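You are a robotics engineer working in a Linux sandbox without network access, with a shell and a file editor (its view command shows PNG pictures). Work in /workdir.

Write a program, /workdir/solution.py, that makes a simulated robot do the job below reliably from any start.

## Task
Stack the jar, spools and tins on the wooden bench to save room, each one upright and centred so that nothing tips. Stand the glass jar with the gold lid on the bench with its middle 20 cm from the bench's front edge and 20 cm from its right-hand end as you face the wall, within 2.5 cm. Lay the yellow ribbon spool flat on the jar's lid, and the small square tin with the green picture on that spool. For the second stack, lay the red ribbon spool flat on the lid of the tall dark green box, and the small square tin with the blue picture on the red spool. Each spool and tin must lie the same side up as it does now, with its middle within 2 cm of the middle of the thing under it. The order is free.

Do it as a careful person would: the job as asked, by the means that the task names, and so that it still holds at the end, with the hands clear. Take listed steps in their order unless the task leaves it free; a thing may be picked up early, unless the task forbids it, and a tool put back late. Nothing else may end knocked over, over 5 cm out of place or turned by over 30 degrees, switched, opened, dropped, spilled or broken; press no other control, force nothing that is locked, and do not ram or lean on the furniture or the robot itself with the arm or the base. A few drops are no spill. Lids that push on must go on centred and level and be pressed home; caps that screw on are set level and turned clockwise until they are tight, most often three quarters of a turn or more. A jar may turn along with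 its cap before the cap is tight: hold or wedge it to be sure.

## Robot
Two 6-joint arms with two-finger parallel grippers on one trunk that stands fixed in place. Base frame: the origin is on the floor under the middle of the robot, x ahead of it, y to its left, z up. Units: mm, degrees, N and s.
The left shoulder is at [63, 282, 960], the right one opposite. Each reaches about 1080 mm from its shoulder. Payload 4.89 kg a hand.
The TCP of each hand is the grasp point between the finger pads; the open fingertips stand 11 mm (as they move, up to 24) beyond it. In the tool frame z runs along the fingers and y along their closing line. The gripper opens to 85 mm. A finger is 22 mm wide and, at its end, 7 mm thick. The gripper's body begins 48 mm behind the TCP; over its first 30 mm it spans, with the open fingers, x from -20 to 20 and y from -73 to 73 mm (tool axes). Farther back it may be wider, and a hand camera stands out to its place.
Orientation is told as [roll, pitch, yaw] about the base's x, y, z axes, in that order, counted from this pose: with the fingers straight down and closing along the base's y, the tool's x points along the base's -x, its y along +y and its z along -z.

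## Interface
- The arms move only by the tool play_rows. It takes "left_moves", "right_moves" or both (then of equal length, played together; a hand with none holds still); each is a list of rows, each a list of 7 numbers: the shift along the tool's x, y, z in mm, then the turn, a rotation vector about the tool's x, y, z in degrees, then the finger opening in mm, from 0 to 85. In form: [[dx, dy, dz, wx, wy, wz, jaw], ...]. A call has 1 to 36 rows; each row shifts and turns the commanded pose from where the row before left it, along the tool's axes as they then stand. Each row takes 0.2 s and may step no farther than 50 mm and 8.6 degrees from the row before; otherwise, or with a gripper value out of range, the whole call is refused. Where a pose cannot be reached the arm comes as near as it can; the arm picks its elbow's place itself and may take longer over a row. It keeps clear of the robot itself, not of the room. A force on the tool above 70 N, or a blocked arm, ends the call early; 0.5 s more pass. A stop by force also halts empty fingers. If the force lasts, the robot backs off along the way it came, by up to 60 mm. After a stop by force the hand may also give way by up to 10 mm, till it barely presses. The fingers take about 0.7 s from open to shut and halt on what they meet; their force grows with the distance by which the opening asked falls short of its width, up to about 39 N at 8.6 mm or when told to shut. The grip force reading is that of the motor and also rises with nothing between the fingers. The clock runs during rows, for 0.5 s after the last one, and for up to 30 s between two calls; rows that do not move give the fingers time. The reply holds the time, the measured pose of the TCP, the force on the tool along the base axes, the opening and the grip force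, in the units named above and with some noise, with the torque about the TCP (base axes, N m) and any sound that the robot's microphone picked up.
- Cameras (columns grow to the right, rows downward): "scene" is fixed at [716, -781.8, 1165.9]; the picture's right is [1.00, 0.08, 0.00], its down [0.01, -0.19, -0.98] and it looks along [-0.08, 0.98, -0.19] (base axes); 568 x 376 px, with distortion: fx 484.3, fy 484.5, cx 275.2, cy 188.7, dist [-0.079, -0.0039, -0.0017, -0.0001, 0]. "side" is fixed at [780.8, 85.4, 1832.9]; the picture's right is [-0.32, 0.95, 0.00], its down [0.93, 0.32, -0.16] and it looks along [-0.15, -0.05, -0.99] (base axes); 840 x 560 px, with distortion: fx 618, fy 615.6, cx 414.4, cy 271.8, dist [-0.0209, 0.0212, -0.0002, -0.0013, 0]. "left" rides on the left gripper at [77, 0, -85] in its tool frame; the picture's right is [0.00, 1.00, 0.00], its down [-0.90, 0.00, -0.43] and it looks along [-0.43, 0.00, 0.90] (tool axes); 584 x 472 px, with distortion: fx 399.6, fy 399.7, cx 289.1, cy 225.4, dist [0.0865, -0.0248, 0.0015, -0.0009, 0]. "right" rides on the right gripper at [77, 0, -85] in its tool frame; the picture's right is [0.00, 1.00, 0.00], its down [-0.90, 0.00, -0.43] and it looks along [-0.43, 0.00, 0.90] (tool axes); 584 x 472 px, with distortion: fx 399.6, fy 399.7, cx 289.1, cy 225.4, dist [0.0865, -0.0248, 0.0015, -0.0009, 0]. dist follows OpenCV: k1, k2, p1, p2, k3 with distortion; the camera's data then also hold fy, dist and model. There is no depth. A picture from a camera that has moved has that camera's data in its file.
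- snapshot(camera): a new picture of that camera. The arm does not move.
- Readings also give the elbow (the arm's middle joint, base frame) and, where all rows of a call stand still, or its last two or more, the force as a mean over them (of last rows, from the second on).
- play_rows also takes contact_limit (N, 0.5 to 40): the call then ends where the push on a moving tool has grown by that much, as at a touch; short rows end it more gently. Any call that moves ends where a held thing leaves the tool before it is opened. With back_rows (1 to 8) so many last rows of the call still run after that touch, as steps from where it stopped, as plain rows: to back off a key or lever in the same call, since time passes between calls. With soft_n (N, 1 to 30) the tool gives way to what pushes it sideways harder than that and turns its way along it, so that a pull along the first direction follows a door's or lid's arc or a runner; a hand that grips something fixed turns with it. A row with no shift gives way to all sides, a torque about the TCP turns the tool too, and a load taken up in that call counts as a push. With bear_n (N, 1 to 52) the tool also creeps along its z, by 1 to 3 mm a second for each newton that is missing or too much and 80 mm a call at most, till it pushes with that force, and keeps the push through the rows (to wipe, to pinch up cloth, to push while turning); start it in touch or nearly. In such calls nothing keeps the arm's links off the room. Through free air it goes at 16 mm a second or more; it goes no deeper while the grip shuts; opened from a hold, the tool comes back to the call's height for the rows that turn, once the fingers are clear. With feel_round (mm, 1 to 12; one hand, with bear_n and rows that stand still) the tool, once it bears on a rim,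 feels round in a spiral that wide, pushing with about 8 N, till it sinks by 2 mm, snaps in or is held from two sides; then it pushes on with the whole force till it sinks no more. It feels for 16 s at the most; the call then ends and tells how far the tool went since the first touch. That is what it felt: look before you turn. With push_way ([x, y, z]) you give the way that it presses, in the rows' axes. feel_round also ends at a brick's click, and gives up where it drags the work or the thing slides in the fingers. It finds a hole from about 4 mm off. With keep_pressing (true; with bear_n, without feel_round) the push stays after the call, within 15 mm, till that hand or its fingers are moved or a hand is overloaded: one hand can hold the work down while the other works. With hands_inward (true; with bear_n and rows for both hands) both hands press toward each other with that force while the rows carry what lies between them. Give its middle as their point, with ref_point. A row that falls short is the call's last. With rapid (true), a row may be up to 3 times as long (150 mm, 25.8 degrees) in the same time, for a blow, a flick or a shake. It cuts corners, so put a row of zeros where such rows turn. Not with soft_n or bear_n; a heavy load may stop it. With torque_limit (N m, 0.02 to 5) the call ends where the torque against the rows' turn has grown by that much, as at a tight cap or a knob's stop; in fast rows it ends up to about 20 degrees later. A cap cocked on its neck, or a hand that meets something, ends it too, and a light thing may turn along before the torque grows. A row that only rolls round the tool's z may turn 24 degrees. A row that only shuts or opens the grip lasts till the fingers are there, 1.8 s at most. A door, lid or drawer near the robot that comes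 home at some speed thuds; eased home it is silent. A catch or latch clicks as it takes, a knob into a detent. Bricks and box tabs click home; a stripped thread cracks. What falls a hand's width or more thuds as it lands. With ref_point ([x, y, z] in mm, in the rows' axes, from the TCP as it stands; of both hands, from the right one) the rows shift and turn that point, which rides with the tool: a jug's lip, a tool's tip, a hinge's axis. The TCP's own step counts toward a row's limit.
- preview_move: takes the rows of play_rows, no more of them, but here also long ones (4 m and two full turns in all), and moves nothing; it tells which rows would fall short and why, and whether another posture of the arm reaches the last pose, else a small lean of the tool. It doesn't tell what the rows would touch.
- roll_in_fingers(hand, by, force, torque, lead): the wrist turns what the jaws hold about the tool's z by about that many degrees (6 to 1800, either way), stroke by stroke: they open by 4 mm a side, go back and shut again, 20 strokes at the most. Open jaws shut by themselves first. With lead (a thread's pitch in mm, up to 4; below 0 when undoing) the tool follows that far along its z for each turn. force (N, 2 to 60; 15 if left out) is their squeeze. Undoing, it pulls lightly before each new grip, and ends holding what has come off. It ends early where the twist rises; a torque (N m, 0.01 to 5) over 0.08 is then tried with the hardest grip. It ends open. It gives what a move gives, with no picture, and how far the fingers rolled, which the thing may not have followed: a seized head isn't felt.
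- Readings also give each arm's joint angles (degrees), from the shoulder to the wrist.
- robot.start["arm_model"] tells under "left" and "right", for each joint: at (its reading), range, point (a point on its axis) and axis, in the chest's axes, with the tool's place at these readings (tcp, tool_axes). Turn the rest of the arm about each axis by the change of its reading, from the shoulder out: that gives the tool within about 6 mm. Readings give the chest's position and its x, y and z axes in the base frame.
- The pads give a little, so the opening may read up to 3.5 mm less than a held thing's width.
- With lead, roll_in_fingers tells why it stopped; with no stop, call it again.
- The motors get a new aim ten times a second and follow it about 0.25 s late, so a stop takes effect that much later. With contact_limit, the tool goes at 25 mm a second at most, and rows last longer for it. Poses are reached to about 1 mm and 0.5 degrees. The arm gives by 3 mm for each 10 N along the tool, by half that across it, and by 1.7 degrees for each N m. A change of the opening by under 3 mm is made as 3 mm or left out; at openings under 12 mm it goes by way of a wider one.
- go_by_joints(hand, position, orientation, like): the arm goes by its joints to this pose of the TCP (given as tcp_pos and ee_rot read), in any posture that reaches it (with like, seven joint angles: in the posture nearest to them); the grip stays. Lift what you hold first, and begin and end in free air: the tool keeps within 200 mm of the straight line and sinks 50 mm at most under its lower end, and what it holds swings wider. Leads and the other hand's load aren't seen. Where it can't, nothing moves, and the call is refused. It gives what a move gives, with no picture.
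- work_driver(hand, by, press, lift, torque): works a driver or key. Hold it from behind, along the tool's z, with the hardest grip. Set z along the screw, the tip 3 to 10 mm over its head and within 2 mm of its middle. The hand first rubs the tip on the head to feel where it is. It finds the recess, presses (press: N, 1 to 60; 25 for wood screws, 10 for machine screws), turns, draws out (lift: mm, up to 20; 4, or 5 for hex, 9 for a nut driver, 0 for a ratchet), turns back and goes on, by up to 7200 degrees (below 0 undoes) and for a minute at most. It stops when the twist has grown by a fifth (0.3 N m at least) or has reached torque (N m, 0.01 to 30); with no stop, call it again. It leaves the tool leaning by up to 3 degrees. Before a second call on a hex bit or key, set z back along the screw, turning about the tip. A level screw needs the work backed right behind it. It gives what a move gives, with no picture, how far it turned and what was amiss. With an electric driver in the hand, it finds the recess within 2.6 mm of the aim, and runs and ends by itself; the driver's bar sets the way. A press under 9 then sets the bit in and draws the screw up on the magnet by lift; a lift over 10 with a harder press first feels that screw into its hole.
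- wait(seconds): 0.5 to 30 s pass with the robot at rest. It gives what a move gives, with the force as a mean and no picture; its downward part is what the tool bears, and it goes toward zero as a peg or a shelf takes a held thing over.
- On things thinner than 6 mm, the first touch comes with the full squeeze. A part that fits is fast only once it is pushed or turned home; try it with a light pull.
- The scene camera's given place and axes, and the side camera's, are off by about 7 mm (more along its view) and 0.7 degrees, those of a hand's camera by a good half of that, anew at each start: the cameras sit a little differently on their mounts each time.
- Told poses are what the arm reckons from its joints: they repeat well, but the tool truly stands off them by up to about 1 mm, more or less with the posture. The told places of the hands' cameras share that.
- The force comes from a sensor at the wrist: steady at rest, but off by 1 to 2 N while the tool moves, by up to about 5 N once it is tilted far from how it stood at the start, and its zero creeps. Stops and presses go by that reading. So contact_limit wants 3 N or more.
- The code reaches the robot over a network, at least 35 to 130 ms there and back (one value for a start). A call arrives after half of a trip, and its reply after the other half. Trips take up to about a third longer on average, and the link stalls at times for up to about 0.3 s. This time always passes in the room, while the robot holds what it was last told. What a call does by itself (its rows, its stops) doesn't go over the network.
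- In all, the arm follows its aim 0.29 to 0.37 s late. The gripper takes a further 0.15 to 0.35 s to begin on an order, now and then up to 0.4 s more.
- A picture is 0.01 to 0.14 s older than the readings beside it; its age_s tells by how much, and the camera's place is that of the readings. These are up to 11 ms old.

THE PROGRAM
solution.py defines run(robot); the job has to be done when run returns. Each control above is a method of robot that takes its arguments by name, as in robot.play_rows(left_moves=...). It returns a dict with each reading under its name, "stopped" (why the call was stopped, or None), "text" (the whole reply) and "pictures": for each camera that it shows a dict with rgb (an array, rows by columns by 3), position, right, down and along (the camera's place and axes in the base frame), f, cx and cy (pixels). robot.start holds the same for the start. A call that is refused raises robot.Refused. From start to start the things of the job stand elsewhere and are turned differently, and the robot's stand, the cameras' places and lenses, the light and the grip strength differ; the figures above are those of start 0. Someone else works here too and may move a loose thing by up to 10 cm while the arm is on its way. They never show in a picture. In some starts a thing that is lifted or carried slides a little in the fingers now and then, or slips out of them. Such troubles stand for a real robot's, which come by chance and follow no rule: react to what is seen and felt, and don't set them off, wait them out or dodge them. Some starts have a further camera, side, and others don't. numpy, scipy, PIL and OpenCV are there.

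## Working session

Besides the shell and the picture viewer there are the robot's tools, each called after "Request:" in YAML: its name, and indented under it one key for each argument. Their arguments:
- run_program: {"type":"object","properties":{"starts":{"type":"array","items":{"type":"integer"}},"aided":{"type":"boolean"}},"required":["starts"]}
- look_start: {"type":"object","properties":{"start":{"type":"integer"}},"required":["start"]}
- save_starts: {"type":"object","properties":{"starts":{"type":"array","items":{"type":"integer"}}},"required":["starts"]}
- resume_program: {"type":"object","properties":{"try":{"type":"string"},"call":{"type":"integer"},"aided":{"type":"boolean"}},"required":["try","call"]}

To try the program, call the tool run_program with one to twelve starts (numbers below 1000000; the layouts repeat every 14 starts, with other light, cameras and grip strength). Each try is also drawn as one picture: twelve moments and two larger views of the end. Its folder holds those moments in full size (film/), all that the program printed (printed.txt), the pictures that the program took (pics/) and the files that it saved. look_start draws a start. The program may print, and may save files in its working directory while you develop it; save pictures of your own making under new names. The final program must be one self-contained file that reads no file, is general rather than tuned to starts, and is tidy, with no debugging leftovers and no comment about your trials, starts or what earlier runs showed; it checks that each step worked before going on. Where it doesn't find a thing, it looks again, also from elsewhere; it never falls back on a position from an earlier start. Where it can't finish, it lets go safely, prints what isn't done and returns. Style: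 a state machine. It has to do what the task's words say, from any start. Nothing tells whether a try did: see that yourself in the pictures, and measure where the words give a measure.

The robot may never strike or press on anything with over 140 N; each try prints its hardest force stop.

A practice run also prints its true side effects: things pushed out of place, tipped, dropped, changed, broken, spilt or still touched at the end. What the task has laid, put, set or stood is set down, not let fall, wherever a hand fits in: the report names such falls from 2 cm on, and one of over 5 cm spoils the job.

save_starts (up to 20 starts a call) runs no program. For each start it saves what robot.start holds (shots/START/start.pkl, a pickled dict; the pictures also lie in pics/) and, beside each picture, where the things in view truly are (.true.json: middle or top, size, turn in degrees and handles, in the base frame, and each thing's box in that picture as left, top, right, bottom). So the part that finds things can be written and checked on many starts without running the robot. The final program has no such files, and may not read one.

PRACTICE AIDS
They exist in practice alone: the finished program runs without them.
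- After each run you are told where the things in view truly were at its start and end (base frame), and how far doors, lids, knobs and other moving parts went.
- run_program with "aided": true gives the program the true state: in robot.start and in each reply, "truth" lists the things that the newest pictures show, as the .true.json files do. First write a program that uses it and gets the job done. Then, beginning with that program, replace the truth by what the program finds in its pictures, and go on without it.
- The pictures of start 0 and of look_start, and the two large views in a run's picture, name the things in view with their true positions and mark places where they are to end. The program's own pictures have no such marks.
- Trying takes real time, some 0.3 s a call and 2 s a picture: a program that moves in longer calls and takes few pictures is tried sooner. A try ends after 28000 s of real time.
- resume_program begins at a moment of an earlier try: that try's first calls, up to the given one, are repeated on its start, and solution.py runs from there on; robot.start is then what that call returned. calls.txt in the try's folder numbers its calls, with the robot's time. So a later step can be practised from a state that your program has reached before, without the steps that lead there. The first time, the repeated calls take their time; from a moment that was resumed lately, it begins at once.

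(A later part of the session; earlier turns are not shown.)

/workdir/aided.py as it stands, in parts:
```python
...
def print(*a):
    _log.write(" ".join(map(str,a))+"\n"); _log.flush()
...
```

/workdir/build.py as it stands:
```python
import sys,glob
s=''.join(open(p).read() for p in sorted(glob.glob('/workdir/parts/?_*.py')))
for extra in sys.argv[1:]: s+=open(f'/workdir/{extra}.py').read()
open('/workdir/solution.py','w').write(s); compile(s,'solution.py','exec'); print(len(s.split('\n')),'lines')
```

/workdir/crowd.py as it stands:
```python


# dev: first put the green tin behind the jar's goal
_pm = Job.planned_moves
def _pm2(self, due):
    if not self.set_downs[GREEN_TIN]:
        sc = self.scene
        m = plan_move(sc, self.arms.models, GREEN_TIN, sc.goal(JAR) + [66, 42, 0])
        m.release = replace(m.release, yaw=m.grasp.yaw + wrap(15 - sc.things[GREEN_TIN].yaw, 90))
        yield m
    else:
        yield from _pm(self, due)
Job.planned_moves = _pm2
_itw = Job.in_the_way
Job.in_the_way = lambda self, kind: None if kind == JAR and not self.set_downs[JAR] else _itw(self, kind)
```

```bash
cd /workdir; for s in 5 8; do grep "MOVE\|MAKE" runs/013_start$s/log.txt | cut -c1-170; done; grep -B4 -A32 "carry -> CHECK" runs/013_start8/log.txt | cut -c1-200 | grep -v "pic " | cut -c1-170
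```

```text
  MOVE green tin right grasp [823.0, -174.3, 872.9] y17 t0 release [880.9, -235.7, 872.8] y15 t0 open 66 cost 1 onto None
  MOVE green tin right grasp [877.0, -235.4, 873.5] y12 t0 release [880.9, -235.7, 872.8] y15 t0 open 66 cost 1 onto None
  MOVE jar right grasp [773.5, 51.9, 905.8] y25 t8 release [814.9, -277.7, 905.8] y1 t8 open 80 cost 2 onto None
  MOVE yellow spool right grasp [673.4, -59.6, 866.6] y20 t0 release [814.7, -277.5, 958.1] y1 t0 open 85.0 cost 0 onto jar
  MOVE red spool left grasp [670.7, 171.8, 869.3] y-10 t15 release [868.6, 122.3, 978.3] y-11 t15 open 85.0 cost 4 onto dark green box
  MOVE blue tin left grasp [846.6, 318.4, 875.8] y-5 t15 release [865.8, 121.7, 1012.6] y-11 t15 open 62 cost 4 onto red spool
  MOVE green tin right grasp [881.8, -234.7, 868.1] y75 t0 release [814.0, -277.3, 987.1] y1 t0 open 79 cost 130 onto yellow spool
  MOVE green tin right grasp [839.8, -161.5, 874.3] y-25 t0 release [881.2, -234.6, 874.3] y15 t0 open 66 cost 3 onto None
  MOVE jar right grasp [733.7, 68.0, 907.2] y27 t0 release [815.2, -276.6, 907.3] y1 t0 open 80 cost 1 onto None
  MOVE yellow spool right grasp [654.4, -119.0, 868.0] y15 t0 release [814.5, -276.2, 959.5] y1 t0 open 85.0 cost 0 onto jar
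  MOVE red spool left grasp [840.9, 3.6, 870.6] y26 t15 release [868.4, 120.0, 979.6] y-11 t15 open 85.0 cost 8 onto dark green box
  MOVE blue tin left grasp [773.1, 186.6, 876.5] y-108 t30 release [862.6, 120.8, 1013.6] y-11 t30 open 62 cost 26 onto red spool
t186.0 choose -> MAKE_ROOM cpu7.3
  MOVE yellow spool right grasp [814.5, -276.1, 959.8] y1 t0 release [785.2, -126.6, 867.8] y12 t0 open 85.0 cost 0 onto None
  MOVE jar right grasp [814.6, -276.2, 906.2] y1 t0 release [725.2, 23.4, 906.2] y24 t0 open 80 cost 1 onto None
  MOVE green tin right grasp [879.3, -234.1, 874.5] y15 t8 release [723.6, 172.4, 874.5] y33 t8 open 66 cost 3 onto None
  MOVE jar right grasp [725.1, 24.4, 905.8] y24 t0 release [815.2, -276.6, 906.1] y1 t0 open 80 cost 1 onto None
  MOVE yellow spool right grasp [784.3, -126.4, 867.9] y12 t0 release [815.8, -276.7, 958.7] y1 t0 open 85.0 cost 0 onto jar
  MOVE green tin right grasp [725.3, 174.9, 875.0] y33 t8 release [813.7, -275.9, 994.4] y1 t8 open 66 cost 2 onto yellow spool
  MOVE green tin right grasp [750.3, 113.4, 875.0] y30 t8 release [813.7, -275.9, 994.4] y1 t8 open 66 cost 2 onto yellow spool
  MOVE green tin right grasp [695.2, 104.0, 874.4] y29 t0 release [815.6, -275.9, 993.1] y1 t0 open 66 cost 1 onto yellow spool
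    see green tin [724.8, 173.1, 869.2] y33 q0.69 s0.68 shift 0.1
      rows 1 right t350.0 at [722.8, 172.5, 876.1] gap 50.0 F [0.6, -0.3, -0.3]  
t350.0 grasp -> CARRY cpu0.8
      rows 36 right t353.4 at [763.4, 82.2, 898.5] gap 0.0 F [0.7, 0.2, -1.1] stopped in row 13 (right hand): the held thing left the tool; the commanded pose is now the 
t353.4 carry -> CHECK_GRIP cpu0.1
      rows 1 right t354.2 at [763.4, 82.2, 898.5] gap 0.0 F [0.3, 0.3, -0.8]  
      rows 6 right t356.1 at [763.3, 82.2, 990.5] gap 0.0 F [1.0, -0.1, -1.3]  
t356.1 check_grip -> CHOOSE cpu0.0
t356.1 choose -> SEARCH cpu0.0
      rows 25 right t361.8 at [480.5, -479.8, 1151.7] gap 0.0 F [0.7, 0.4, -1.0]  
      rows 18 left t366.0 at [715.5, 96.8, 1120.9] gap 85.2 F [-0.2, 0.6, 0.7]  
    see yellow spool None
t366.0 search -> CHOOSE cpu3.0
   {'jar': [815.8, -276.6, 941.5, 0.0], 'dark green box': [870.0, 120.1, 959.6, 179.8], 'yellow spool': [815.6, -275.9, 970.0, -0.0], 'red spool': [870.9, 119.2, 987.1, -
t366.0 choose -> APPROACH cpu0.2
  MOVE green tin right grasp [750.3, 113.4, 875.0] y30 t8 release [813.7, -275.9, 994.4] y1 t8 open 66 cost 2 onto yellow spool
      rows 18 left t373.5 at [480.0, 480.2, 1147.0] gap 85.2 F [-0.2, -0.3, 0.8]  
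      rows 25 right t379.2 at [738.0, 104.8, 983.2] gap 66.4 F [0.9, -0.3, -0.9]  
    see yellow spool None
    see green tin [750.1, 115.3, 869.9] y30 q0.85 s0.88 shift 2.2
t379.2 approach -> GRASP cpu0.8
      rows 5 right t381.7 at [745.4, 111.8, 900.8] gap 66.4 F [0.9, 0.0, -0.3]  
    see green tin [695.4, 104.1, 869.2] y29 q0.84 s0.92 shift 56.3
      rows 6 right t384.4 at [735.3, 106.8, 984.7] gap 66.4 F [0.3, -0.4, -1.1]  
    see green tin [695.2, 104.0, 869.7] y29 q0.85 s0.96 shift 0.2
t384.4 grasp -> CHOOSE cpu1.2
t384.4 choose -> APPROACH cpu0.2
  MOVE green tin right grasp [695.2, 104.0, 874.4] y29 t0 release [815.6, -275.9, 993.1] y1 t0 open 66 cost 1 onto yellow spool
      rows 3 right t386.4 at [695.1, 103.4, 984.5] gap 66.4 F [0.7, 0.1, -0.2]  
    see yellow spool None
    see green tin [694.8, 104.1, 869.9] y29 q0.84 s0.93 shift 0.4
t386.4 approach -> GRASP cpu0.7
```

View /workdir/runs/013_start8/film.png

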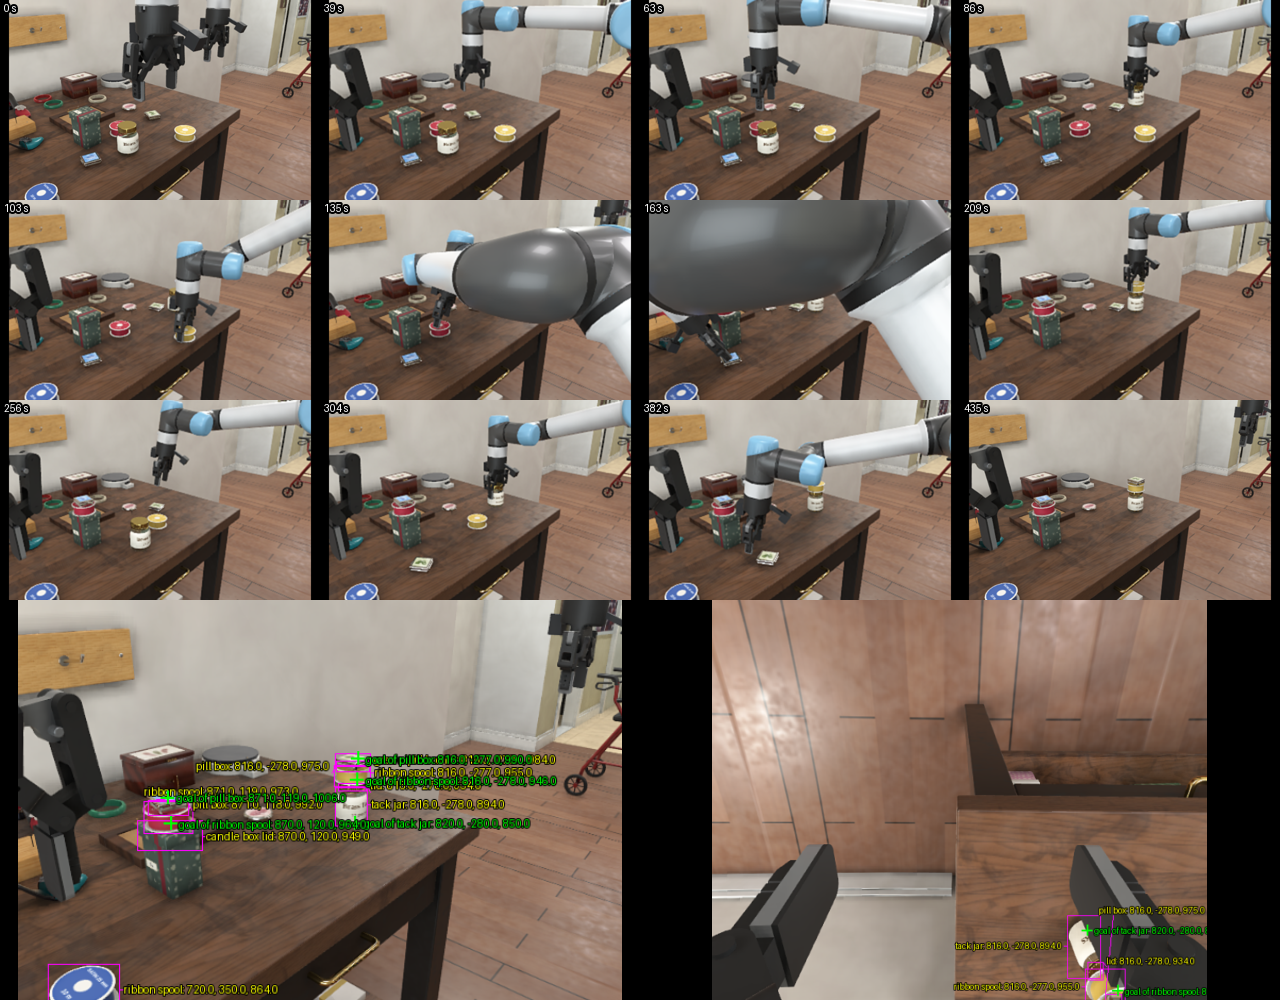

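```bash
cd /workdir; for f in runs/0{06,07,09,10,11,12,13}*/log.txt; do grep -H -B2 "left the tool" $f | grep "rows\|CARRY" | cut -c6-150 | sed 's/log.txt//; s/  */ /g' | tail -4; done
```

```text
007_start100/- rows 1 left t213.1 at [860.7, 291.9, 876.2] gap 46.1 F [0.2, 0.6, 0.1] 
007_start100/-t213.1 grasp -> CARRY cpu0.2
007_start100/: rows 34 left t215.5 at [860.6, 291.6, 996.1] gap 29.3 F [-0.2, 0.0, -0.3] stopped in row 10 (left hand): the held thin
007_start101/- rows 1 left t181.2 at [852.6, 368.8, 869.8] gap 71.0 F [0.0, 0.6, 0.1] 
007_start101/-t181.2 grasp -> CARRY cpu0.1
007_start101/: rows 25 left t184.4 at [880.1, 243.6, 968.1] gap 58.5 F [-0.1, 0.4, -0.3] stopped in row 14 (left hand): the held thin
007_start110/- rows 1 left t208.9 at [825.7, 373.7, 875.9] gap 45.9 F [0.1, 0.7, 0.9] 
007_start110/-t208.9 grasp -> CARRY cpu0.2
007_start110/: rows 25 left t211.8 at [880.6, 312.6, 948.6] gap 0.0 F [0.4, 0.3, 0.8] stopped in row 11 (left hand): the held thing l
009_start113/- rows 1 left t147.6 at [769.5, 309.5, 876.1] gap 46.1 F [1.1, -0.6, -0.3] 
009_start113/-t147.6 grasp -> CARRY cpu0.3
009_start113/: rows 23 left t149.3 at [769.5, 309.4, 948.3] gap 33.3 F [1.5, -0.4, -0.7] stopped in row 6 (left hand): the held thing
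011_start1/: rows 1 right t253.9 at [873.3, 33.5, 872.5] gap 49.9 F [-0.2, 0.2, 1.2] stopped in row 1 (right hand): the held thing le
011_start1/: rows 1 left t320.9 at [871.9, 42.7, 871.8] gap 50.4 F [0.2, 0.2, 0.8] stopped in row 1 (left hand): the held thing left 
011_start1/: rows 1 left t345.3 at [867.4, 52.0, 871.8] gap 50.4 F [-0.4, 0.2, 0.9] stopped in row 1 (left hand): the held thing left
012_start9/- rows 1 right t146.9 at [878.2, -283.3, 874.1] gap 50.0 F [-0.2, -0.6, 0.0] 
012_start9/-t146.9 grasp -> CARRY cpu0.8
012_start9/: rows 11 right t149.4 at [847.6, -177.5, 897.1] gap 33.6 F [-0.8, -0.6, 0.6] stopped in row 11 (right hand): the held thi
013_start8/- rows 1 right t350.0 at [722.8, 172.5, 876.1] gap 50.0 F [0.6, -0.3, -0.3] 
013_start8/-t350.0 grasp -> CARRY cpu0.8
013_start8/: rows 36 right t353.4 at [763.4, 82.2, 898.5] gap 0.0 F [0.7, 0.2, -1.1] stopped in row 13 (right hand): the held thing l
```

```bash
cd /workdir; python3 build.py devlog; cat > check.py <<'EOF'
# usage: check.py 'runs/014*' -> per-run summary from the log
import sys,glob,re
for d in sorted(glob.glob(sys.argv[1])):
    L=open(d+'/log.txt').read()
    print(d,'moves',L.count('MOVE'),'costs',re.findall(r'cost (\d+)',L),'cpu max',max(map(float,re.findall(r'cpu([\d.]+)',L))))
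EOF
ls runs/013_start8
```

```text
1772 lines
calls.txt
film
film.png
log.txt
pics
printed.txt
shots.pkl
solution.py
```

Request:
run_program:
  starts: [136,137,138,139,140,141,142,143,144,145,146,147]

```text
start 136: the program ran to its end; ended at 203 s after 92 calls; force stops 0; side effects: none; picture: runs/014_start136/film.png
truly, at the start (base frame, mm): tack jar middle [800.0, 50.0, 894.0], turned 180.0 degrees; wrapping bench top [1065.0, 320.0, 850.0], turned 180.0 degrees; ribbon spool middle [791.0, -113.0, 864.0], turned 99.0 degrees; pill box middle [883.0, 24.0, 855.0], turned -159.0 degrees; ribbon spool middle [705.0, 180.0, 864.0], turned -64.0 degrees; candle box lid middle [920.0, 120.0, 949.0], turned 180.0 degrees; pill box middle [909.0, 325.0, 855.0], turned 174.0 degrees; lid middle [800.0, 50.0, 934.0], turned 180.0 degrees; ribbon spool middle [770.0, 350.0, 864.0], turned 180.0 degrees; spare tack middle [787.0, 37.0, 861.0], turned -177.0 degrees; spare tack middle [800.0, 31.0, 861.0], turned -146.0 degrees; spare tack middle [793.0, 47.0, 861.0], turned 9.0 degrees; spare tack middle [803.0, 43.0, 861.0], turned 40.0 degrees; spare tack middle [813.0, 37.0, 861.0], turned -115.0 degrees; spare tack middle [797.0, 56.0, 861.0], turned -22.0 degrees; spare tack middle [807.0, 53.0, 861.0], turned 71.0 degrees
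truly, at the end (base frame, mm): tack jar middle [865.0, -277.0, 894.0], turned 157.0 degrees; wrapping bench top [1065.0, 320.0, 850.0], turned 180.0 degrees; ribbon spool middle [866.0, -277.0, 955.0], turned 87.0 degrees; pill box middle [865.0, -276.0, 975.0], turned -180.0 degrees; ribbon spool middle [920.0, 119.0, 973.0], turned -66.0 degrees; candle box lid middle [920.0, 120.0, 949.0], turned 180.0 degrees; pill box middle [919.0, 119.0, 992.0], turned 169.0 degrees; ribbon spool middle [770.0, 350.0, 864.0], turned 180.0 degrees
truly, parts that move: blue pill box lid turns from 0 (shut) to 115 (open) degrees: -0 at the start, -0 to 0.1 on the way, -0 at the end; green pill box lid turns from 0 (shut) to 115 (open) degrees: -0 at the start, -0 to -0 on the way, -0 at the end; tool drawer slides from 0 (shut) to 360 (open) mm: 0 at the start, 0 to 0 on the way, 0 at the end; pink mirror compact lid turns from 0 (shut) to 115 (open) degrees: -0 at the start, -0 to -0 on the way, -0 at the end; turntable switch turns from -10 (shut) to 10 (open) degrees: -10 at the start, -10 to -10 on the way, -10 at the end; hanger plate slides from 0 (shut) to 8 (open) mm: -0 at the start, -0 to -0 on the way, -0 at the end; brass frame pin slides from 0 (shut) to 8 (open) mm: 0 at the start, 0 to 0 on the way, 0 at the end; black nail slides from 0 (shut) to 21 (open) mm: 0 at the start, 0 to 0 on the way, 0 at the end
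t=203.0

start 137: the program ran to its end; ended at 225 s after 105 calls; force stops 0; side effects: none; picture: runs/014_start137/film.png
truly, at the start (base frame, mm): tack jar middle [824.0, -20.0, 894.0], turned 164.0 degrees; ribbon spool middle [723.0, -205.0, 864.0], turned 170.0 degrees; pill box middle [874.0, -213.0, 855.0], turned 166.0 degrees; ribbon spool middle [662.0, 183.0, 864.0], turned -126.0 degrees; candle box lid middle [870.0, 70.0, 949.0], turned 180.0 degrees; pill box middle [840.0, 139.0, 855.0], turned 94.0 degrees; green pill box lid middle [874.0, -213.0, 865.0], turned to -0.0 degrees (shut 0.0, open 115.0); lid middle [824.0, -20.0, 934.0], turned 164.0 degrees
truly, at the end (base frame, mm): tack jar middle [818.0, -326.0, 894.0], turned 128.0 degrees; wrapping bench top [1015.0, 270.0, 850.0], turned 180.0 degrees; ribbon spool middle [818.0, -326.0, 955.0], turned 165.0 degrees; pill box middle [819.0, -326.0, 975.0], turned 177.0 degrees; ribbon spool middle [870.0, 70.0, 973.0], turned -132.0 degrees; candle box lid middle [870.0, 70.0, 949.0], turned 180.0 degrees; pill box middle [868.0, 70.0, 992.0], turned 165.0 degrees; green pill box lid middle [819.0, -326.0, 984.0], turned to -0.0 degrees (shut 0.0, open 115.0); ribbon spool middle [720.0, 300.0, 864.0], turned 180.0 degrees; lid middle [818.0, -326.0, 934.0], turned 128.0 degrees
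truly, parts that move: green pill box lid turns from 0 (shut) to 115 (open) degrees: -0 at the start, -0 to -0 on the way, -0 at the end; blue pill box lid turns from 0 (shut) to 115 (open) degrees: -0 at the start, -0 to -0 on the way, -0 at the end; pink mirror compact lid turns from 0 (shut) to 115 (open) degrees: -0 at the start, -0 to -0 on the way, -0 at the end; dowel peg slides from 0 (shut) to 16 (open) mm: 0 at the start, 0 to 0 on the way, 0 at the end; tool drawer slides from 0 (shut) to 360 (open) mm: 0 at the start, 0 to 0 on the way, 0 at the end; hanger plate slides from 0 (shut) to 8 (open) mm: -0 at the start, -0 to -0 on the way, -0 at the end; turntable switch turns from -10 (shut) to 10 (open) degrees: -10 at the start, -10 to -10 on the way, -10 at the end; steel frame pin slides from 0 (shut) to 8 (open) mm: 0 at the start, 0 to 0 on the way, 0 at the end
t=225.2 carry>check_g(green ti) check_grip>choose(green ti) search>choose(green ti)

start 138: the program ran to its end; ended at 204 s after 92 calls; force stops 0; side effects: none; picture: runs/014_start138/film.png
truly, at the start (base frame, mm): tack jar middle [750.0, 100.0, 894.0], turned 180.0 degrees; wrapping bench top [1015.0, 370.0, 850.0], turned 180.0 degrees; ribbon spool middle [683.0, -118.0, 864.0], turned 8.0 degrees; pill box middle [806.0, -143.0, 855.0], turned -82.0 degrees; ribbon spool middle [726.0, 214.0, 864.0], turned 74.0 degrees; candle box lid middle [870.0, 170.0, 949.0], turned 180.0 degrees; pill box middle [827.0, 369.0, 855.0], turned 97.0 degrees; lid middle [750.0, 100.0, 934.0], turned 180.0 degrees; green pill box lid middle [806.0, -144.0, 865.0], turned to -0.0 degrees (shut 0.0, open 115.0); ribbon spool middle [720.0, 400.0, 864.0], turned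 180.0 degrees
truly, at the end (base frame, mm): tack jar middle [813.0, -226.0, 894.0], turned 156.0 degrees; wrapping bench top [1015.0, 370.0, 850.0], turned 180.0 degrees; ribbon spool middle [814.0, -226.0, 955.0], turned -3.0 degrees; pill box middle [817.0, -226.0, 975.0], turned 5.0 degrees; ribbon spool middle [871.0, 169.0, 973.0], turned 72.0 degrees; candle box lid middle [870.0, 170.0, 949.0], turned 180.0 degrees; pill box middle [870.0, 169.0, 992.0], turned 172.0 degrees; ribbon spool middle [720.0, 400.0, 864.0], turned 180.0 degrees
truly, parts that move: green pill box lid turns from 0 (shut) to 115 (open) degrees: -0 at the start, -0 to -0 on the way, 0 at the end; blue pill box lid turns from 0 (shut) to 115 (open) degrees: -0 at the start, -0 to -0 on the way, -0 at the end; pink mirror compact lid turns from 0 (shut) to 115 (open) degrees: -0 at the start, -0 to -0 on the way, -0 at the end; tool drawer slides from 0 (shut) to 360 (open) mm: 0 at the start, 0 to 0 on the way, 0 at the end; turntable switch turns from -10 (shut) to 10 (open) degrees: -10 at the start, -10 to -10 on the way, -10 at the end; hanger plate slides from 0 (shut) to 8 (open) mm: -0 at the start, -0 to -0 on the way, -0 at the end; black nail slides from 0 (shut) to 21 (open) mm: 0 at the start, 0 to 0 on the way, 0 at the end; brass nail slides from 0 (shut) to 15 (open) mm: 0 at the start, 0 to 0 on the way, 0 at the end
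t=204.4

start 139: the program ran to its end; ended at 655 s after 170 calls; force stops 0; side effects: none; picture: runs/014_start139/film.png
truly, at the start (base frame, mm): tack jar middle [766.0, 14.0, 894.0], turned 1.0 degrees; wrapping bench top [1015.0, 270.0, 850.0], turned 180.0 degrees; ribbon spool middle [647.0, -56.0, 864.0], turned 5.0 degrees; pill box middle [856.0, -174.0, 855.0], turned -169.0 degrees; ribbon spool middle [730.0, 109.0, 864.0], turned 110.0 degrees; candle box lid middle [870.0, 70.0, 949.0], turned 180.0 degrees; pill box middle [814.0, 362.0, 855.0], turned -152.0 degrees; ribbon spool middle [720.0, 300.0, 864.0], turned 180.0 degrees; lid middle [766.0, 14.0, 934.0], turned 1.0 degrees
truly, at the end (base frame, mm): tack jar middle [766.0, 14.0, 894.0], turned 1.0 degrees; wrapping bench top [1015.0, 270.0, 850.0], turned 180.0 degrees; ribbon spool middle [647.0, -56.0, 864.0], turned 5.0 degrees; pill box middle [856.0, -174.0, 855.0], turned -169.0 degrees; ribbon spool middle [870.0, 70.0, 973.0], turned 110.0 degrees; candle box lid middle [870.0, 70.0, 949.0], turned 180.0 degrees; pill box middle [869.0, 71.0, 992.0], turned 165.0 degrees; ribbon spool middle [720.0, 300.0, 864.0], turned 180.0 degrees
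truly, parts that move: blue pill box lid turns from 0 (shut) to 115 (open) degrees: -0 at the start, -0 to -0 on the way, -0 at the end; green pill box lid turns from 0 (shut) to 115 (open) degrees: -0 at the start, -0 to -0 on the way, -0 at the end; pink mirror compact lid turns from 0 (shut) to 115 (open) degrees: -0 at the start, -0 to -0 on the way, -0 at the end; tool drawer slides from 0 (shut) to 360 (open) mm: 0 at the start, 0 to 0 on the way, 0 at the end; hanger plate slides from 0 (shut) to 8 (open) mm: -0 at the start, -0 to -0 on the way, -0 at the end; black nail slides from 0 (shut) to 21 (open) mm: 0 at the start, 0 to 0 on the way, 0 at the end; dowel peg slides from 0 (shut) to 16 (open) mm: 0 at the start, 0 to 0 on the way, 0 at the end; paper drawer slides from 0 (shut) to 360 (open) mm: 0 at the start, 0 to 0 on the way, 0 at the end
Not done: the jar is not in its place (too many tries failed).
Not done: the yellow spool is not in its place (an earlier step is not done).
Not done: the green tin is not in its place (an earlier step is not done).
t=655.1 approach>choose(jar) search>choose(jar) approach>choose(jar) search>choose(jar) approach>choose(jar) search>choose(jar) approach>choose(jar) search>choose(jar) approach>choose(jar) search>choose(jar) approach>choose(jar) search>choose(jar) approach>choose(jar) search>choose(jar) approach>choose(jar) search>choose(jar) approach>choose(jar) search>choose(jar) approach>choose(jar) search>choose(jar) approach>choose(jar) search>choose(jar) approach>choose(jar) search>choose(jar) approach>choose(jar) search>choose(jar) approach>choose(jar) search>choose(jar) approach>choose(jar) search>choose(jar) approach>choose(jar) search>choose(jar) approach>choose(jar) search>choose(jar) approach>choose(jar) search>choose(jar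) approach>choose(jar) search>choose(jar) approach>choose(jar) search>choose(jar)

start 140: the program ran to its end; ended at 202 s after 92 calls; force stops 0; side effects: none; picture: runs/014_start140/film.png
truly, at the start (base frame, mm): tack jar middle [743.0, 86.0, 894.0], turned 61.0 degrees; ribbon spool middle [852.0, 32.0, 864.0], turned -177.0 degrees; pill box middle [798.0, -55.0, 855.0], turned 1.0 degrees; ribbon spool middle [662.0, 183.0, 864.0], turned -6.0 degrees; candle box lid middle [870.0, 170.0, 949.0], turned -180.0 degrees; pill box middle [766.0, 210.0, 855.0], turned 171.0 degrees; lid middle [743.0, 86.0, 934.0], turned 61.0 degrees; blue pill box lid middle [766.0, 210.0, 863.0], turned to -0.0 degrees (shut 0.0, open 115.0); spare tack middle [727.0, 95.0, 861.0], turned 95.0 degrees; ribbon spool middle [720.0, 400.0, 864.0], turned -180.0 degrees; spare tack middle [738.0, 104.0, 861.0], turned 64.0 degrees; spare tack middle [725.0, 81.0, 861.0], turned 126.0 degrees; spare tack middle [736.0, 87.0, 861.0], turned -79.0 degrees; spare tack middle [744.0, 93.0, 861.0], turned -110.0 degrees; spare tack middle [752.0, 102.0, 861.0], turned 33.0 degrees; spare tack middle [734.0, 70.0, 861.0], turned 157.0 degrees
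truly, at the end (base frame, mm): tack jar middle [816.0, -228.0, 894.0], turned 38.0 degrees; wrapping bench top [1015.0, 370.0, 850.0], turned -180.0 degrees; ribbon spool middle [816.0, -227.0, 955.0], turned 167.0 degrees; pill box middle [818.0, -226.0, 975.0], turned 4.0 degrees; ribbon spool middle [870.0, 170.0, 973.0], turned -5.0 degrees; candle box lid middle [870.0, 170.0, 949.0], turned -180.0 degrees; pill box middle [869.0, 169.0, 992.0], turned 172.0 degrees; ribbon spool middle [720.0, 400.0, 864.0], turned -180.0 degrees
truly, parts that move: blue pill box lid turns from 0 (shut) to 115 (open) degrees: -0 at the start, -0 to 0.1 on the way, -0 at the end; green pill box lid turns from 0 (shut) to 115 (open) degrees: -0 at the start, -0 to -0 on the way, -0 at the end; pink mirror compact lid turns from 0 (shut) to 115 (open) degrees: -0 at the start, -0 to -0 on the way, -0 at the end; tool drawer slides from 0 (shut) to 360 (open) mm: 0 at the start, 0 to 0 on the way, 0 at the end; hanger plate slides from 0 (shut) to 8 (open) mm: -0 at the start, -0 to -0 on the way, -0 at the end; black nail slides from 0 (shut) to 21 (open) mm: 0 at the start, 0 to 0 on the way, 0 at the end; brass nail slides from 0 (shut) to 15 (open) mm: 0 at the start, 0 to 0 on the way, 0 at the end; turntable switch turns from -10 (shut) to 10 (open) degrees: -10 at the start, -10 to -10 on the way, -10 at the end
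t=202.3

start 141: the program ran to its end; ended at 214 s after 100 calls; force stops 0; side effects: none; picture: runs/014_start141/film.png
truly, at the start (base frame, mm): tack jar middle [750.0, 100.0, 894.0], turned -180.0 degrees; wrapping bench top [1015.0, 370.0, 850.0], turned -180.0 degrees; ribbon spool middle [763.0, -93.0, 864.0], turned -90.0 degrees; pill box middle [843.0, 32.0, 855.0], turned 141.0 degrees; ribbon spool middle [876.0, 401.0, 864.0], turned 11.0 degrees; candle box lid middle [870.0, 170.0, 949.0], turned -180.0 degrees; pill box middle [773.0, 308.0, 855.0], turned -26.0 degrees; ribbon spool middle [720.0, 400.0, 864.0], turned -180.0 degrees; blue pill box lid middle [773.0, 308.0, 863.0], turned to -0.0 degrees (shut 0.0, open 115.0); lid middle [750.0, 100.0, 934.0], turned 180.0 degrees; spare tack middle [737.0, 87.0, 861.0], turned -177.0 degrees; spare tack middle [750.0, 82.0, 861.0], turned -146.0 degrees; spare tack middle [743.0, 97.0, 861.0], turned 9.0 degrees; spare tack middle [753.0, 93.0, 861.0], turned 40.0 degrees; spare tack middle [763.0, 87.0, 861.0], turned -115.0 degrees; spare tack middle [757.0, 103.0, 861.0], turned 71.0 degrees
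truly, at the end (base frame, mm): tack jar middle [815.0, -227.0, 894.0], turned 156.0 degrees; wrapping bench top [1015.0, 370.0, 850.0], turned -180.0 degrees; ribbon spool middle [816.0, -227.0, 955.0], turned -100.0 degrees; pill box middle [819.0, -229.0, 975.0], turned 94.0 degrees; ribbon spool middle [870.0, 170.0, 973.0], turned -5.0 degrees; candle box lid middle [870.0, 170.0, 949.0], turned -180.0 degrees; pill box middle [870.0, 170.0, 992.0], turned -8.0 degrees; ribbon spool middle [720.0, 400.0, 864.0], turned -180.0 degrees
truly, parts that move: blue pill box lid turns from 0 (shut) to 115 (open) degrees: -0 at the start, -0 to -0 on the way, -0 at the end; green pill box lid turns from 0 (shut) to 115 (open) degrees: -0 at the start, -0 to -0 on the way, -0 at the end; pink mirror compact lid turns from 0 (shut) to 115 (open) degrees: -0 at the start, -0 to -0 on the way, -0 at the end; tool drawer slides from 0 (shut) to 360 (open) mm: 0 at the start, 0 to 0 on the way, 0 at the end; dowel peg slides from 0 (shut) to 16 (open) mm: 0 at the start, 0 to 0 on the way, 0 at the end; steel nail slides from 0 (shut) to 18 (open) mm: 0 at the start, 0 to 0 on the way, 0 at the end; black nail slides from 0 (shut) to 21 (open) mm: 0 at the start, 0 to 0 on the way, 0 at the end; hanger plate slides from 0 (shut) to 8 (open) mm: -0 at the start, -0 to -0 on the way, -0 at the end
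t=214.2 grasp>choose(blue tin)

start 142: the program ran to its end; ended at 211 s after 95 calls; force stops 0; side effects: none; picture: runs/014_start142/film.png
truly, at the start (base frame, mm): tack jar middle [750.0, 100.0, 894.0], turned -180.0 degrees; wrapping bench top [1015.0, 370.0, 850.0], turned -180.0 degrees; ribbon spool middle [735.0, -123.0, 864.0], turned 3.0 degrees; pill box middle [840.0, 84.0, 855.0], turned -117.0 degrees; ribbon spool middle [715.0, 495.0, 864.0], turned 72.0 degrees; candle box lid middle [870.0, 170.0, 949.0], turned -180.0 degrees; pill box middle [859.0, 289.0, 855.0], turned 69.0 degrees; ribbon spool middle [720.0, 400.0, 864.0], turned -180.0 degrees; lid middle [750.0, 100.0, 934.0], turned 180.0 degrees; spare tack middle [737.0, 87.0, 861.0], turned -177.0 degrees; spare tack middle [750.0, 82.0, 861.0], turned -146.0 degrees; blue pill box lid middle [859.0, 289.0, 863.0], turned to -0.0 degrees (shut 0.0, open 115.0); spare tack middle [743.0, 97.0, 861.0], turned 9.0 degrees; spare tack middle [753.0, 93.0, 861.0], turned 40.0 degrees; spare tack middle [763.0, 87.0, 861.0], turned -115.0 degrees; spare tack middle [747.0, 107.0, 861.0], turned -22.0 degrees
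truly, at the end (base frame, mm): tack jar middle [815.0, -227.0, 894.0], turned 156.0 degrees; wrapping bench top [1015.0, 370.0, 850.0], turned -180.0 degrees; ribbon spool middle [816.0, -228.0, 955.0], turned -7.0 degrees; pill box middle [820.0, -228.0, 975.0], turned -176.0 degrees; ribbon spool middle [870.0, 170.0, 973.0], turned 15.0 degrees; candle box lid middle [870.0, 170.0, 949.0], turned -180.0 degrees; pill box middle [869.0, 170.0, 992.0], turned 172.0 degrees; ribbon spool middle [720.0, 400.0, 864.0], turned -180.0 degrees
truly, parts that move: blue pill box lid turns from 0 (shut) to 115 (open) degrees: -0 at the start, -0 to -0 on the way, -0 at the end; green pill box lid turns from 0 (shut) to 115 (open) degrees: -0 at the start, -0 to -0 on the way, -0 at the end; pink mirror compact lid turns from 0 (shut) to 115 (open) degrees: -0 at the start, -0 to -0 on the way, -0 at the end; tool drawer slides from 0 (shut) to 360 (open) mm: 0 at the start, 0 to 0 on the way, 0 at the end; turntable switch turns from -10 (shut) to 10 (open) degrees: -10 at the start, -10 to -10 on the way, -10 at the end; hanger plate slides from 0 (shut) to 8 (open) mm: -0 at the start, -0 to -0 on the way, -0 at the end; brass frame pin slides from 0 (shut) to 8 (open) mm: 0 at the start, 0 to 0 on the way, 0 at the end; dowel peg slides from 0 (shut) to 16 (open) mm: 0 at the start, 0 to 0 on the way, 0 at the end
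t=210.9

start 143: the program ran to its end; ended at 207 s after 92 calls; force stops 0; side effects: none; picture: runs/014_start143/film.png
truly, at the start (base frame, mm): tack jar middle [750.0, 50.0, 894.0], turned -180.0 degrees; wrapping bench top [1015.0, 320.0, 850.0], turned -180.0 degrees; ribbon spool middle [750.0, -92.0, 864.0], turned -111.0 degrees; pill box middle [851.0, 14.0, 855.0], turned 39.0 degrees; ribbon spool middle [854.0, 368.0, 864.0], turned -31.0 degrees; candle box lid middle [870.0, 120.0, 949.0], turned -180.0 degrees; pill box middle [806.0, 203.0, 855.0], turned 106.0 degrees; lid middle [750.0, 50.0, 934.0], turned 180.0 degrees; ribbon spool middle [720.0, 350.0, 864.0], turned -180.0 degrees; spare tack middle [737.0, 37.0, 861.0], turned -177.0 degrees; blue pill box lid middle [806.0, 203.0, 863.0], turned to -0.0 degrees (shut 0.0, open 115.0); spare tack middle [753.0, 43.0, 861.0], turned 40.0 degrees; spare tack middle [750.0, 32.0, 861.0], turned -146.0 degrees; spare tack middle [769.0, 50.0, 861.0], turned -84.0 degrees; spare tack middle [763.0, 37.0, 861.0], turned -115.0 degrees; candle box middle [870.0, 120.0, 902.0], turned -180.0 degrees
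truly, at the end (base frame, mm): tack jar middle [815.0, -278.0, 894.0], turned 156.0 degrees; wrapping bench top [1015.0, 320.0, 850.0], turned -180.0 degrees; ribbon spool middle [814.0, -278.0, 955.0], turned -126.0 degrees; pill box middle [816.0, -277.0, 975.0], turned 1.0 degrees; ribbon spool middle [870.0, 120.0, 973.0], turned -49.0 degrees; candle box lid middle [870.0, 120.0, 949.0], turned 180.0 degrees; pill box middle [869.0, 120.0, 992.0], turned 169.0 degrees; ribbon spool middle [720.0, 350.0, 864.0], turned -180.0 degrees; green pill box lid middle [816.0, -277.0, 984.0], turned to -0.0 degrees (shut 0.0, open 115.0); lid middle [815.0, -278.0, 934.0], turned 156.0 degrees
truly, parts that move: blue pill box lid turns from 0 (shut) to 115 (open) degrees: -0 at the start, -0 to 0.1 on the way, -0 at the end; green pill box lid turns from 0 (shut) to 115 (open) degrees: -0 at the start, -0 to -0 on the way, -0 at the end; pink mirror compact lid turns from 0 (shut) to 115 (open) degrees: -0 at the start, -0 to -0 on the way, -0 at the end; dowel peg slides from 0 (shut) to 16 (open) mm: 0 at the start, 0 to 0 on the way, 0 at the end; tool drawer slides from 0 (shut) to 360 (open) mm: 0 at the start, 0 to 0 on the way, 0 at the end; turntable switch turns from -10 (shut) to 10 (open) degrees: -10 at the start, -10 to -10 on the way, -10 at the end; hanger plate slides from 0 (shut) to 8 (open) mm: -0 at the start, -0 to -0 on the way, -0 at the end; black nail slides from 0 (shut) to 21 (open) mm: 0 at the start, 0 to 0 on the way, 0 at the end
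t=206.9

start 144: the program ran to its end; ended at 236 s after 111 calls; force stops 0; side effects: none; picture: runs/014_start144/film.png
truly, at the start (base frame, mm): tack jar middle [774.0, 3.0, 894.0], turned 92.0 degrees; wrapping bench top [1015.0, 270.0, 850.0], turned -180.0 degrees; ribbon spool middle [736.0, -226.0, 864.0], turned 113.0 degrees; pill box middle [843.0, -97.0, 855.0], turned -15.0 degrees; ribbon spool middle [772.0, 123.0, 864.0], turned 2.0 degrees; candle box lid middle [870.0, 70.0, 949.0], turned -180.0 degrees; pill box middle [873.0, 149.0, 855.0], turned 134.0 degrees; ribbon spool middle [720.0, 300.0, 864.0], turned -180.0 degrees; lid middle [774.0, 3.0, 934.0], turned 92.0 degrees; blue pill box lid middle [873.0, 149.0, 863.0], turned to -0.0 degrees (shut 0.0, open 115.0); candle box middle [870.0, 70.0, 902.0], turned -180.0 degrees; spare tack middle [760.0, 16.0, 861.0], turned 95.0 degrees; spare tack middle [756.0, 2.0, 861.0], turned 126.0 degrees; spare tack middle [771.0, 10.0, 861.0], turned -79.0 degrees; spare tack middle [767.0, 0.0, 861.0], turned -48.0 degrees; spare tack middle [761.0, -11.0, 861.0], turned 157.0 degrees
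truly, at the end (base frame, mm): tack jar middle [811.0, -329.0, 894.0], turned 67.0 degrees; wrapping bench top [1015.0, 270.0, 850.0], turned -180.0 degrees; ribbon spool middle [811.0, -329.0, 955.0], turned 97.0 degrees; pill box middle [812.0, -330.0, 975.0], turned -3.0 degrees; ribbon spool middle [870.0, 70.0, 973.0], turned -2.0 degrees; candle box lid middle [870.0, 70.0, 949.0], turned -180.0 degrees; pill box middle [870.0, 71.0, 992.0], turned 166.0 degrees; green pill box lid middle [813.0, -330.0, 984.0], turned to -0.0 degrees (shut 0.0, open 115.0); ribbon spool middle [720.0, 300.0, 864.0], turned -180.0 degrees; lid middle [811.0, -329.0, 934.0], turned 67.0 degrees
truly, parts that move: blue pill box lid turns from 0 (shut) to 115 (open) degrees: -0 at the start, -0 to -0 on the way, -0 at the end; green pill box lid turns from 0 (shut) to 115 (open) degrees: -0 at the start, -0 to -0 on the way, -0 at the end; pink mirror compact lid turns from 0 (shut) to 115 (open) degrees: -0 at the start, -0 to -0 on the way, -0 at the end; tool drawer slides from 0 (shut) to 360 (open) mm: 0 at the start, 0 to 0 on the way, 0 at the end; hanger plate slides from 0 (shut) to 8 (open) mm: -0 at the start, -0 to -0 on the way, -0 at the end; steel frame pin slides from 0 (shut) to 8 (open) mm: 0 at the start, 0 to 0 on the way, 0 at the end; brass frame pin slides from 0 (shut) to 8 (open) mm: 0 at the start, 0 to 0 on the way, 0 at the end; black nail slides from 0 (shut) to 21 (open) mm: 0 at the start, 0 to 0 on the way, 0 at the end
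t=235.7 grasp>choose(green ti) carry>check_g(blue tin) check_grip>choose(blue tin) search>choose(blue tin)

start 145: the program ran to its end; ended at 206 s after 92 calls; force stops 0; side effects: none; picture: runs/014_start145/film.png
truly, at the start (base frame, mm): tack jar middle [774.0, 50.0, 894.0], turned 33.0 degrees; wrapping bench top [1015.0, 320.0, 850.0], turned 180.0 degrees; ribbon spool middle [674.0, -59.0, 864.0], turned -132.0 degrees; pill box middle [825.0, -174.0, 855.0], turned -163.0 degrees; ribbon spool middle [672.0, 170.0, 864.0], turned 36.0 degrees; candle box lid middle [870.0, 120.0, 949.0], turned 180.0 degrees; pill box middle [851.0, 316.0, 855.0], turned 174.0 degrees; ribbon spool middle [720.0, 350.0, 864.0], turned 180.0 degrees; green pill box lid middle [825.0, -174.0, 865.0], turned to -0.0 degrees (shut 0.0, open 115.0); blue pill box lid middle [851.0, 316.0, 863.0], turned to -0.0 degrees (shut 0.0, open 115.0); lid middle [774.0, 50.0, 934.0], turned 33.0 degrees; spare tack middle [764.0, 65.0, 861.0], turned 67.0 degrees; spare tack middle [756.0, 53.0, 861.0], turned 98.0 degrees; spare tack middle [778.0, 68.0, 861.0], turned 36.0 degrees; candle box middle [870.0, 120.0, 902.0], turned 180.0 degrees; spare tack middle [768.0, 54.0, 861.0], turned -107.0 degrees
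truly, at the end (base frame, mm): tack jar middle [814.0, -279.0, 894.0], turned 10.0 degrees; wrapping bench top [1015.0, 320.0, 850.0], turned 180.0 degrees; ribbon spool middle [813.0, -278.0, 955.0], turned -151.0 degrees; pill box middle [813.0, -278.0, 975.0], turned 141.0 degrees; ribbon spool middle [870.0, 121.0, 973.0], turned 34.0 degrees; candle box lid middle [870.0, 120.0, 949.0], turned -180.0 degrees; pill box middle [869.0, 121.0, 992.0], turned 169.0 degrees; ribbon spool middle [720.0, 350.0, 864.0], turned 180.0 degrees; green pill box lid middle [813.0, -278.0, 984.0], turned to -0.0 degrees (shut 0.0, open 115.0); lid middle [814.0, -279.0, 934.0], turned 10.0 degrees
truly, parts that move: green pill box lid turns from 0 (shut) to 115 (open) degrees: -0 at the start, -0 to -0 on the way, -0 at the end; blue pill box lid turns from 0 (shut) to 115 (open) degrees: -0 at the start, -0 to -0 on the way, -0 at the end; pink mirror compact lid turns from 0 (shut) to 115 (open) degrees: -0 at the start, -0 to -0 on the way, -0 at the end; tool drawer slides from 0 (shut) to 360 (open) mm: 0 at the start, 0 to 0 on the way, 0 at the end; hanger plate slides from 0 (shut) to 8 (open) mm: -0 at the start, -0 to -0 on the way, -0 at the end; black nail slides from 0 (shut) to 21 (open) mm: 0 at the start, 0 to 0 on the way, 0 at the end; brass nail slides from 0 (shut) to 15 (open) mm: 0 at the start, 0 to 0 on the way, 0 at the end; dowel peg slides from 0 (shut) to 16 (open) mm: 0 at the start, 0 to 0 on the way, 0 at the end
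t=205.5

start 146: the program ran to its end; ended at 223 s after 101 calls; force stops 0; side effects: none; picture: runs/014_start146/film.png
truly, at the start (base frame, mm): tack jar middle [800.0, 100.0, 894.0], turned 180.0 degrees; wrapping bench top [1065.0, 370.0, 850.0], turned 180.0 degrees; ribbon spool middle [708.0, 59.0, 864.0], turned -70.0 degrees; pill box middle [893.0, -101.0, 855.0], turned -90.0 degrees; ribbon spool middle [712.0, 194.0, 864.0], turned 78.0 degrees; candle box lid middle [920.0, 170.0, 949.0], turned 180.0 degrees; pill box middle [839.0, 311.0, 855.0], turned -18.0 degrees; lid middle [800.0, 100.0, 934.0], turned 180.0 degrees; spare tack middle [787.0, 87.0, 861.0], turned -177.0 degrees; spare tack middle [793.0, 97.0, 861.0], turned 9.0 degrees; ribbon spool middle [770.0, 400.0, 864.0], turned 180.0 degrees; spare tack middle [807.0, 103.0, 861.0], turned 71.0 degrees; spare tack middle [803.0, 93.0, 861.0], turned 40.0 degrees; spare tack middle [813.0, 113.0, 861.0], turned -53.0 degrees; spare tack middle [800.0, 81.0, 861.0], turned -146.0 degrees; spare tack middle [819.0, 100.0, 861.0], turned -84.0 degrees
truly, at the end (base frame, mm): tack jar middle [865.0, -230.0, 894.0], turned 157.0 degrees; wrapping bench top [1065.0, 370.0, 850.0], turned 180.0 degrees; ribbon spool middle [865.0, -231.0, 955.0], turned -93.0 degrees; pill box middle [867.0, -229.0, 975.0], turned -86.0 degrees; ribbon spool middle [920.0, 170.0, 973.0], turned 79.0 degrees; candle box lid middle [920.0, 170.0, 949.0], turned 180.0 degrees; pill box middle [921.0, 171.0, 992.0], turned -8.0 degrees; ribbon spool middle [770.0, 400.0, 864.0], turned 180.0 degrees
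truly, parts that move: green pill box lid turns from 0 (shut) to 115 (open) degrees: -0 at the start, -0 to -0 on the way, -0 at the end; blue pill box lid turns from 0 (shut) to 115 (open) degrees: -0 at the start, -0 to 0.1 on the way, -0 at the end; tool drawer slides from 0 (shut) to 360 (open) mm: 0 at the start, 0 to 0 on the way, 0 at the end; pink mirror compact lid turns from 0 (shut) to 115 (open) degrees: -0 at the start, -0 to -0 on the way, -0 at the end; turntable switch turns from -10 (shut) to 10 (open) degrees: -10 at the start, -10 to -10 on the way, -10 at the end; hanger plate slides from 0 (shut) to 8 (open) mm: -0 at the start, -0 to -0 on the way, -0 at the end; black nail slides from 0 (shut) to 21 (open) mm: 0 at the start, 0 to 0 on the way, 0 at the end; brass nail slides from 0 (shut) to 15 (open) mm: 0 at the start, 0 to 0 on the way, 0 at the end
t=222.8 grasp>choose(blue tin)

start 147: the program ran to its end; ended at 248 s after 118 calls; force stops 0; side effects: none; picture: runs/014_start147/film.png
truly, at the start (base frame, mm): tack jar middle [750.0, 50.0, 894.0], turned 180.0 degrees; wrapping bench top [1015.0, 320.0, 850.0], turned 180.0 degrees; ribbon spool middle [684.0, -131.0, 864.0], turned 43.0 degrees; pill box middle [850.0, -122.0, 855.0], turned -153.0 degrees; ribbon spool middle [702.0, 173.0, 864.0], turned -172.0 degrees; candle box lid middle [870.0, 120.0, 949.0], turned 180.0 degrees; pill box middle [806.0, 273.0, 855.0], turned -88.0 degrees; lid middle [750.0, 50.0, 934.0], turned 180.0 degrees; ribbon spool middle [720.0, 350.0, 864.0], turned 180.0 degrees; spare tack middle [737.0, 37.0, 861.0], turned -177.0 degrees; spare tack middle [750.0, 31.0, 861.0], turned -146.0 degrees; green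 pill box lid middle [850.0, -122.0, 865.0], turned to -0.0 degrees (shut 0.0, open 115.0); spare tack middle [743.0, 47.0, 861.0], turned 9.0 degrees; spare tack middle [753.0, 43.0, 861.0], turned 40.0 degrees; spare tack middle [763.0, 37.0, 861.0], turned -115.0 degrees; spare tack middle [747.0, 56.0, 861.0], turned -22.0 degrees
truly, at the end (base frame, mm): tack jar middle [815.0, -279.0, 894.0], turned 160.0 degrees; wrapping bench top [1015.0, 320.0, 850.0], turned 180.0 degrees; ribbon spool middle [815.0, -280.0, 955.0], turned 34.0 degrees; pill box middle [816.0, -280.0, 975.0], turned -179.0 degrees; ribbon spool middle [870.0, 120.0, 973.0], turned -179.0 degrees; candle box lid middle [870.0, 120.0, 949.0], turned 180.0 degrees; pill box middle [870.0, 119.0, 992.0], turned -12.0 degrees; ribbon spool middle [720.0, 350.0, 864.0], turned 180.0 degrees; green pill box lid middle [816.0, -280.0, 984.0], turned to -0.0 degrees (shut 0.0, open 115.0); lid middle [815.0, -279.0, 934.0], turned 160.0 degrees
truly, parts that move: green pill box lid turns from 0 (shut) to 115 (open) degrees: -0 at the start, -0 to -0 on the way, -0 at the end; blue pill box lid turns from 0 (shut) to 115 (open) degrees: -0 at the start, -0 to -0 on the way, -0 at the end; pink mirror compact lid turns from 0 (shut) to 115 (open) degrees: -0 at the start, -0 to -0 on the way, -0 at the end; tool drawer slides from 0 (shut) to 360 (open) mm: 0 at the start, 0 to 0 on the way, 0 at the end; turntable switch turns from -10 (shut) to 10 (open) degrees: -10 at the start, -10 to -10 on the way, -10 at the end; black nail slides from 0 (shut) to 21 (open) mm: 0 at the start, 0 to 0 on the way, 0 at the end; hanger plate slides from 0 (shut) to 8 (open) mm: -0 at the start, -0 to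 -0 on the way, -0 at the end; brass nail slides from 0 (shut) to 15 (open) mm: 0 at the start, 0 to 0 on the way, 0 at the end
t=248.3 carry>check_g(blue tin) check_grip>choose(blue tin) search>choose(blue tin) carry>check_g(blue tin) check_grip>choose(blue tin) search>choose(blue tin)
```

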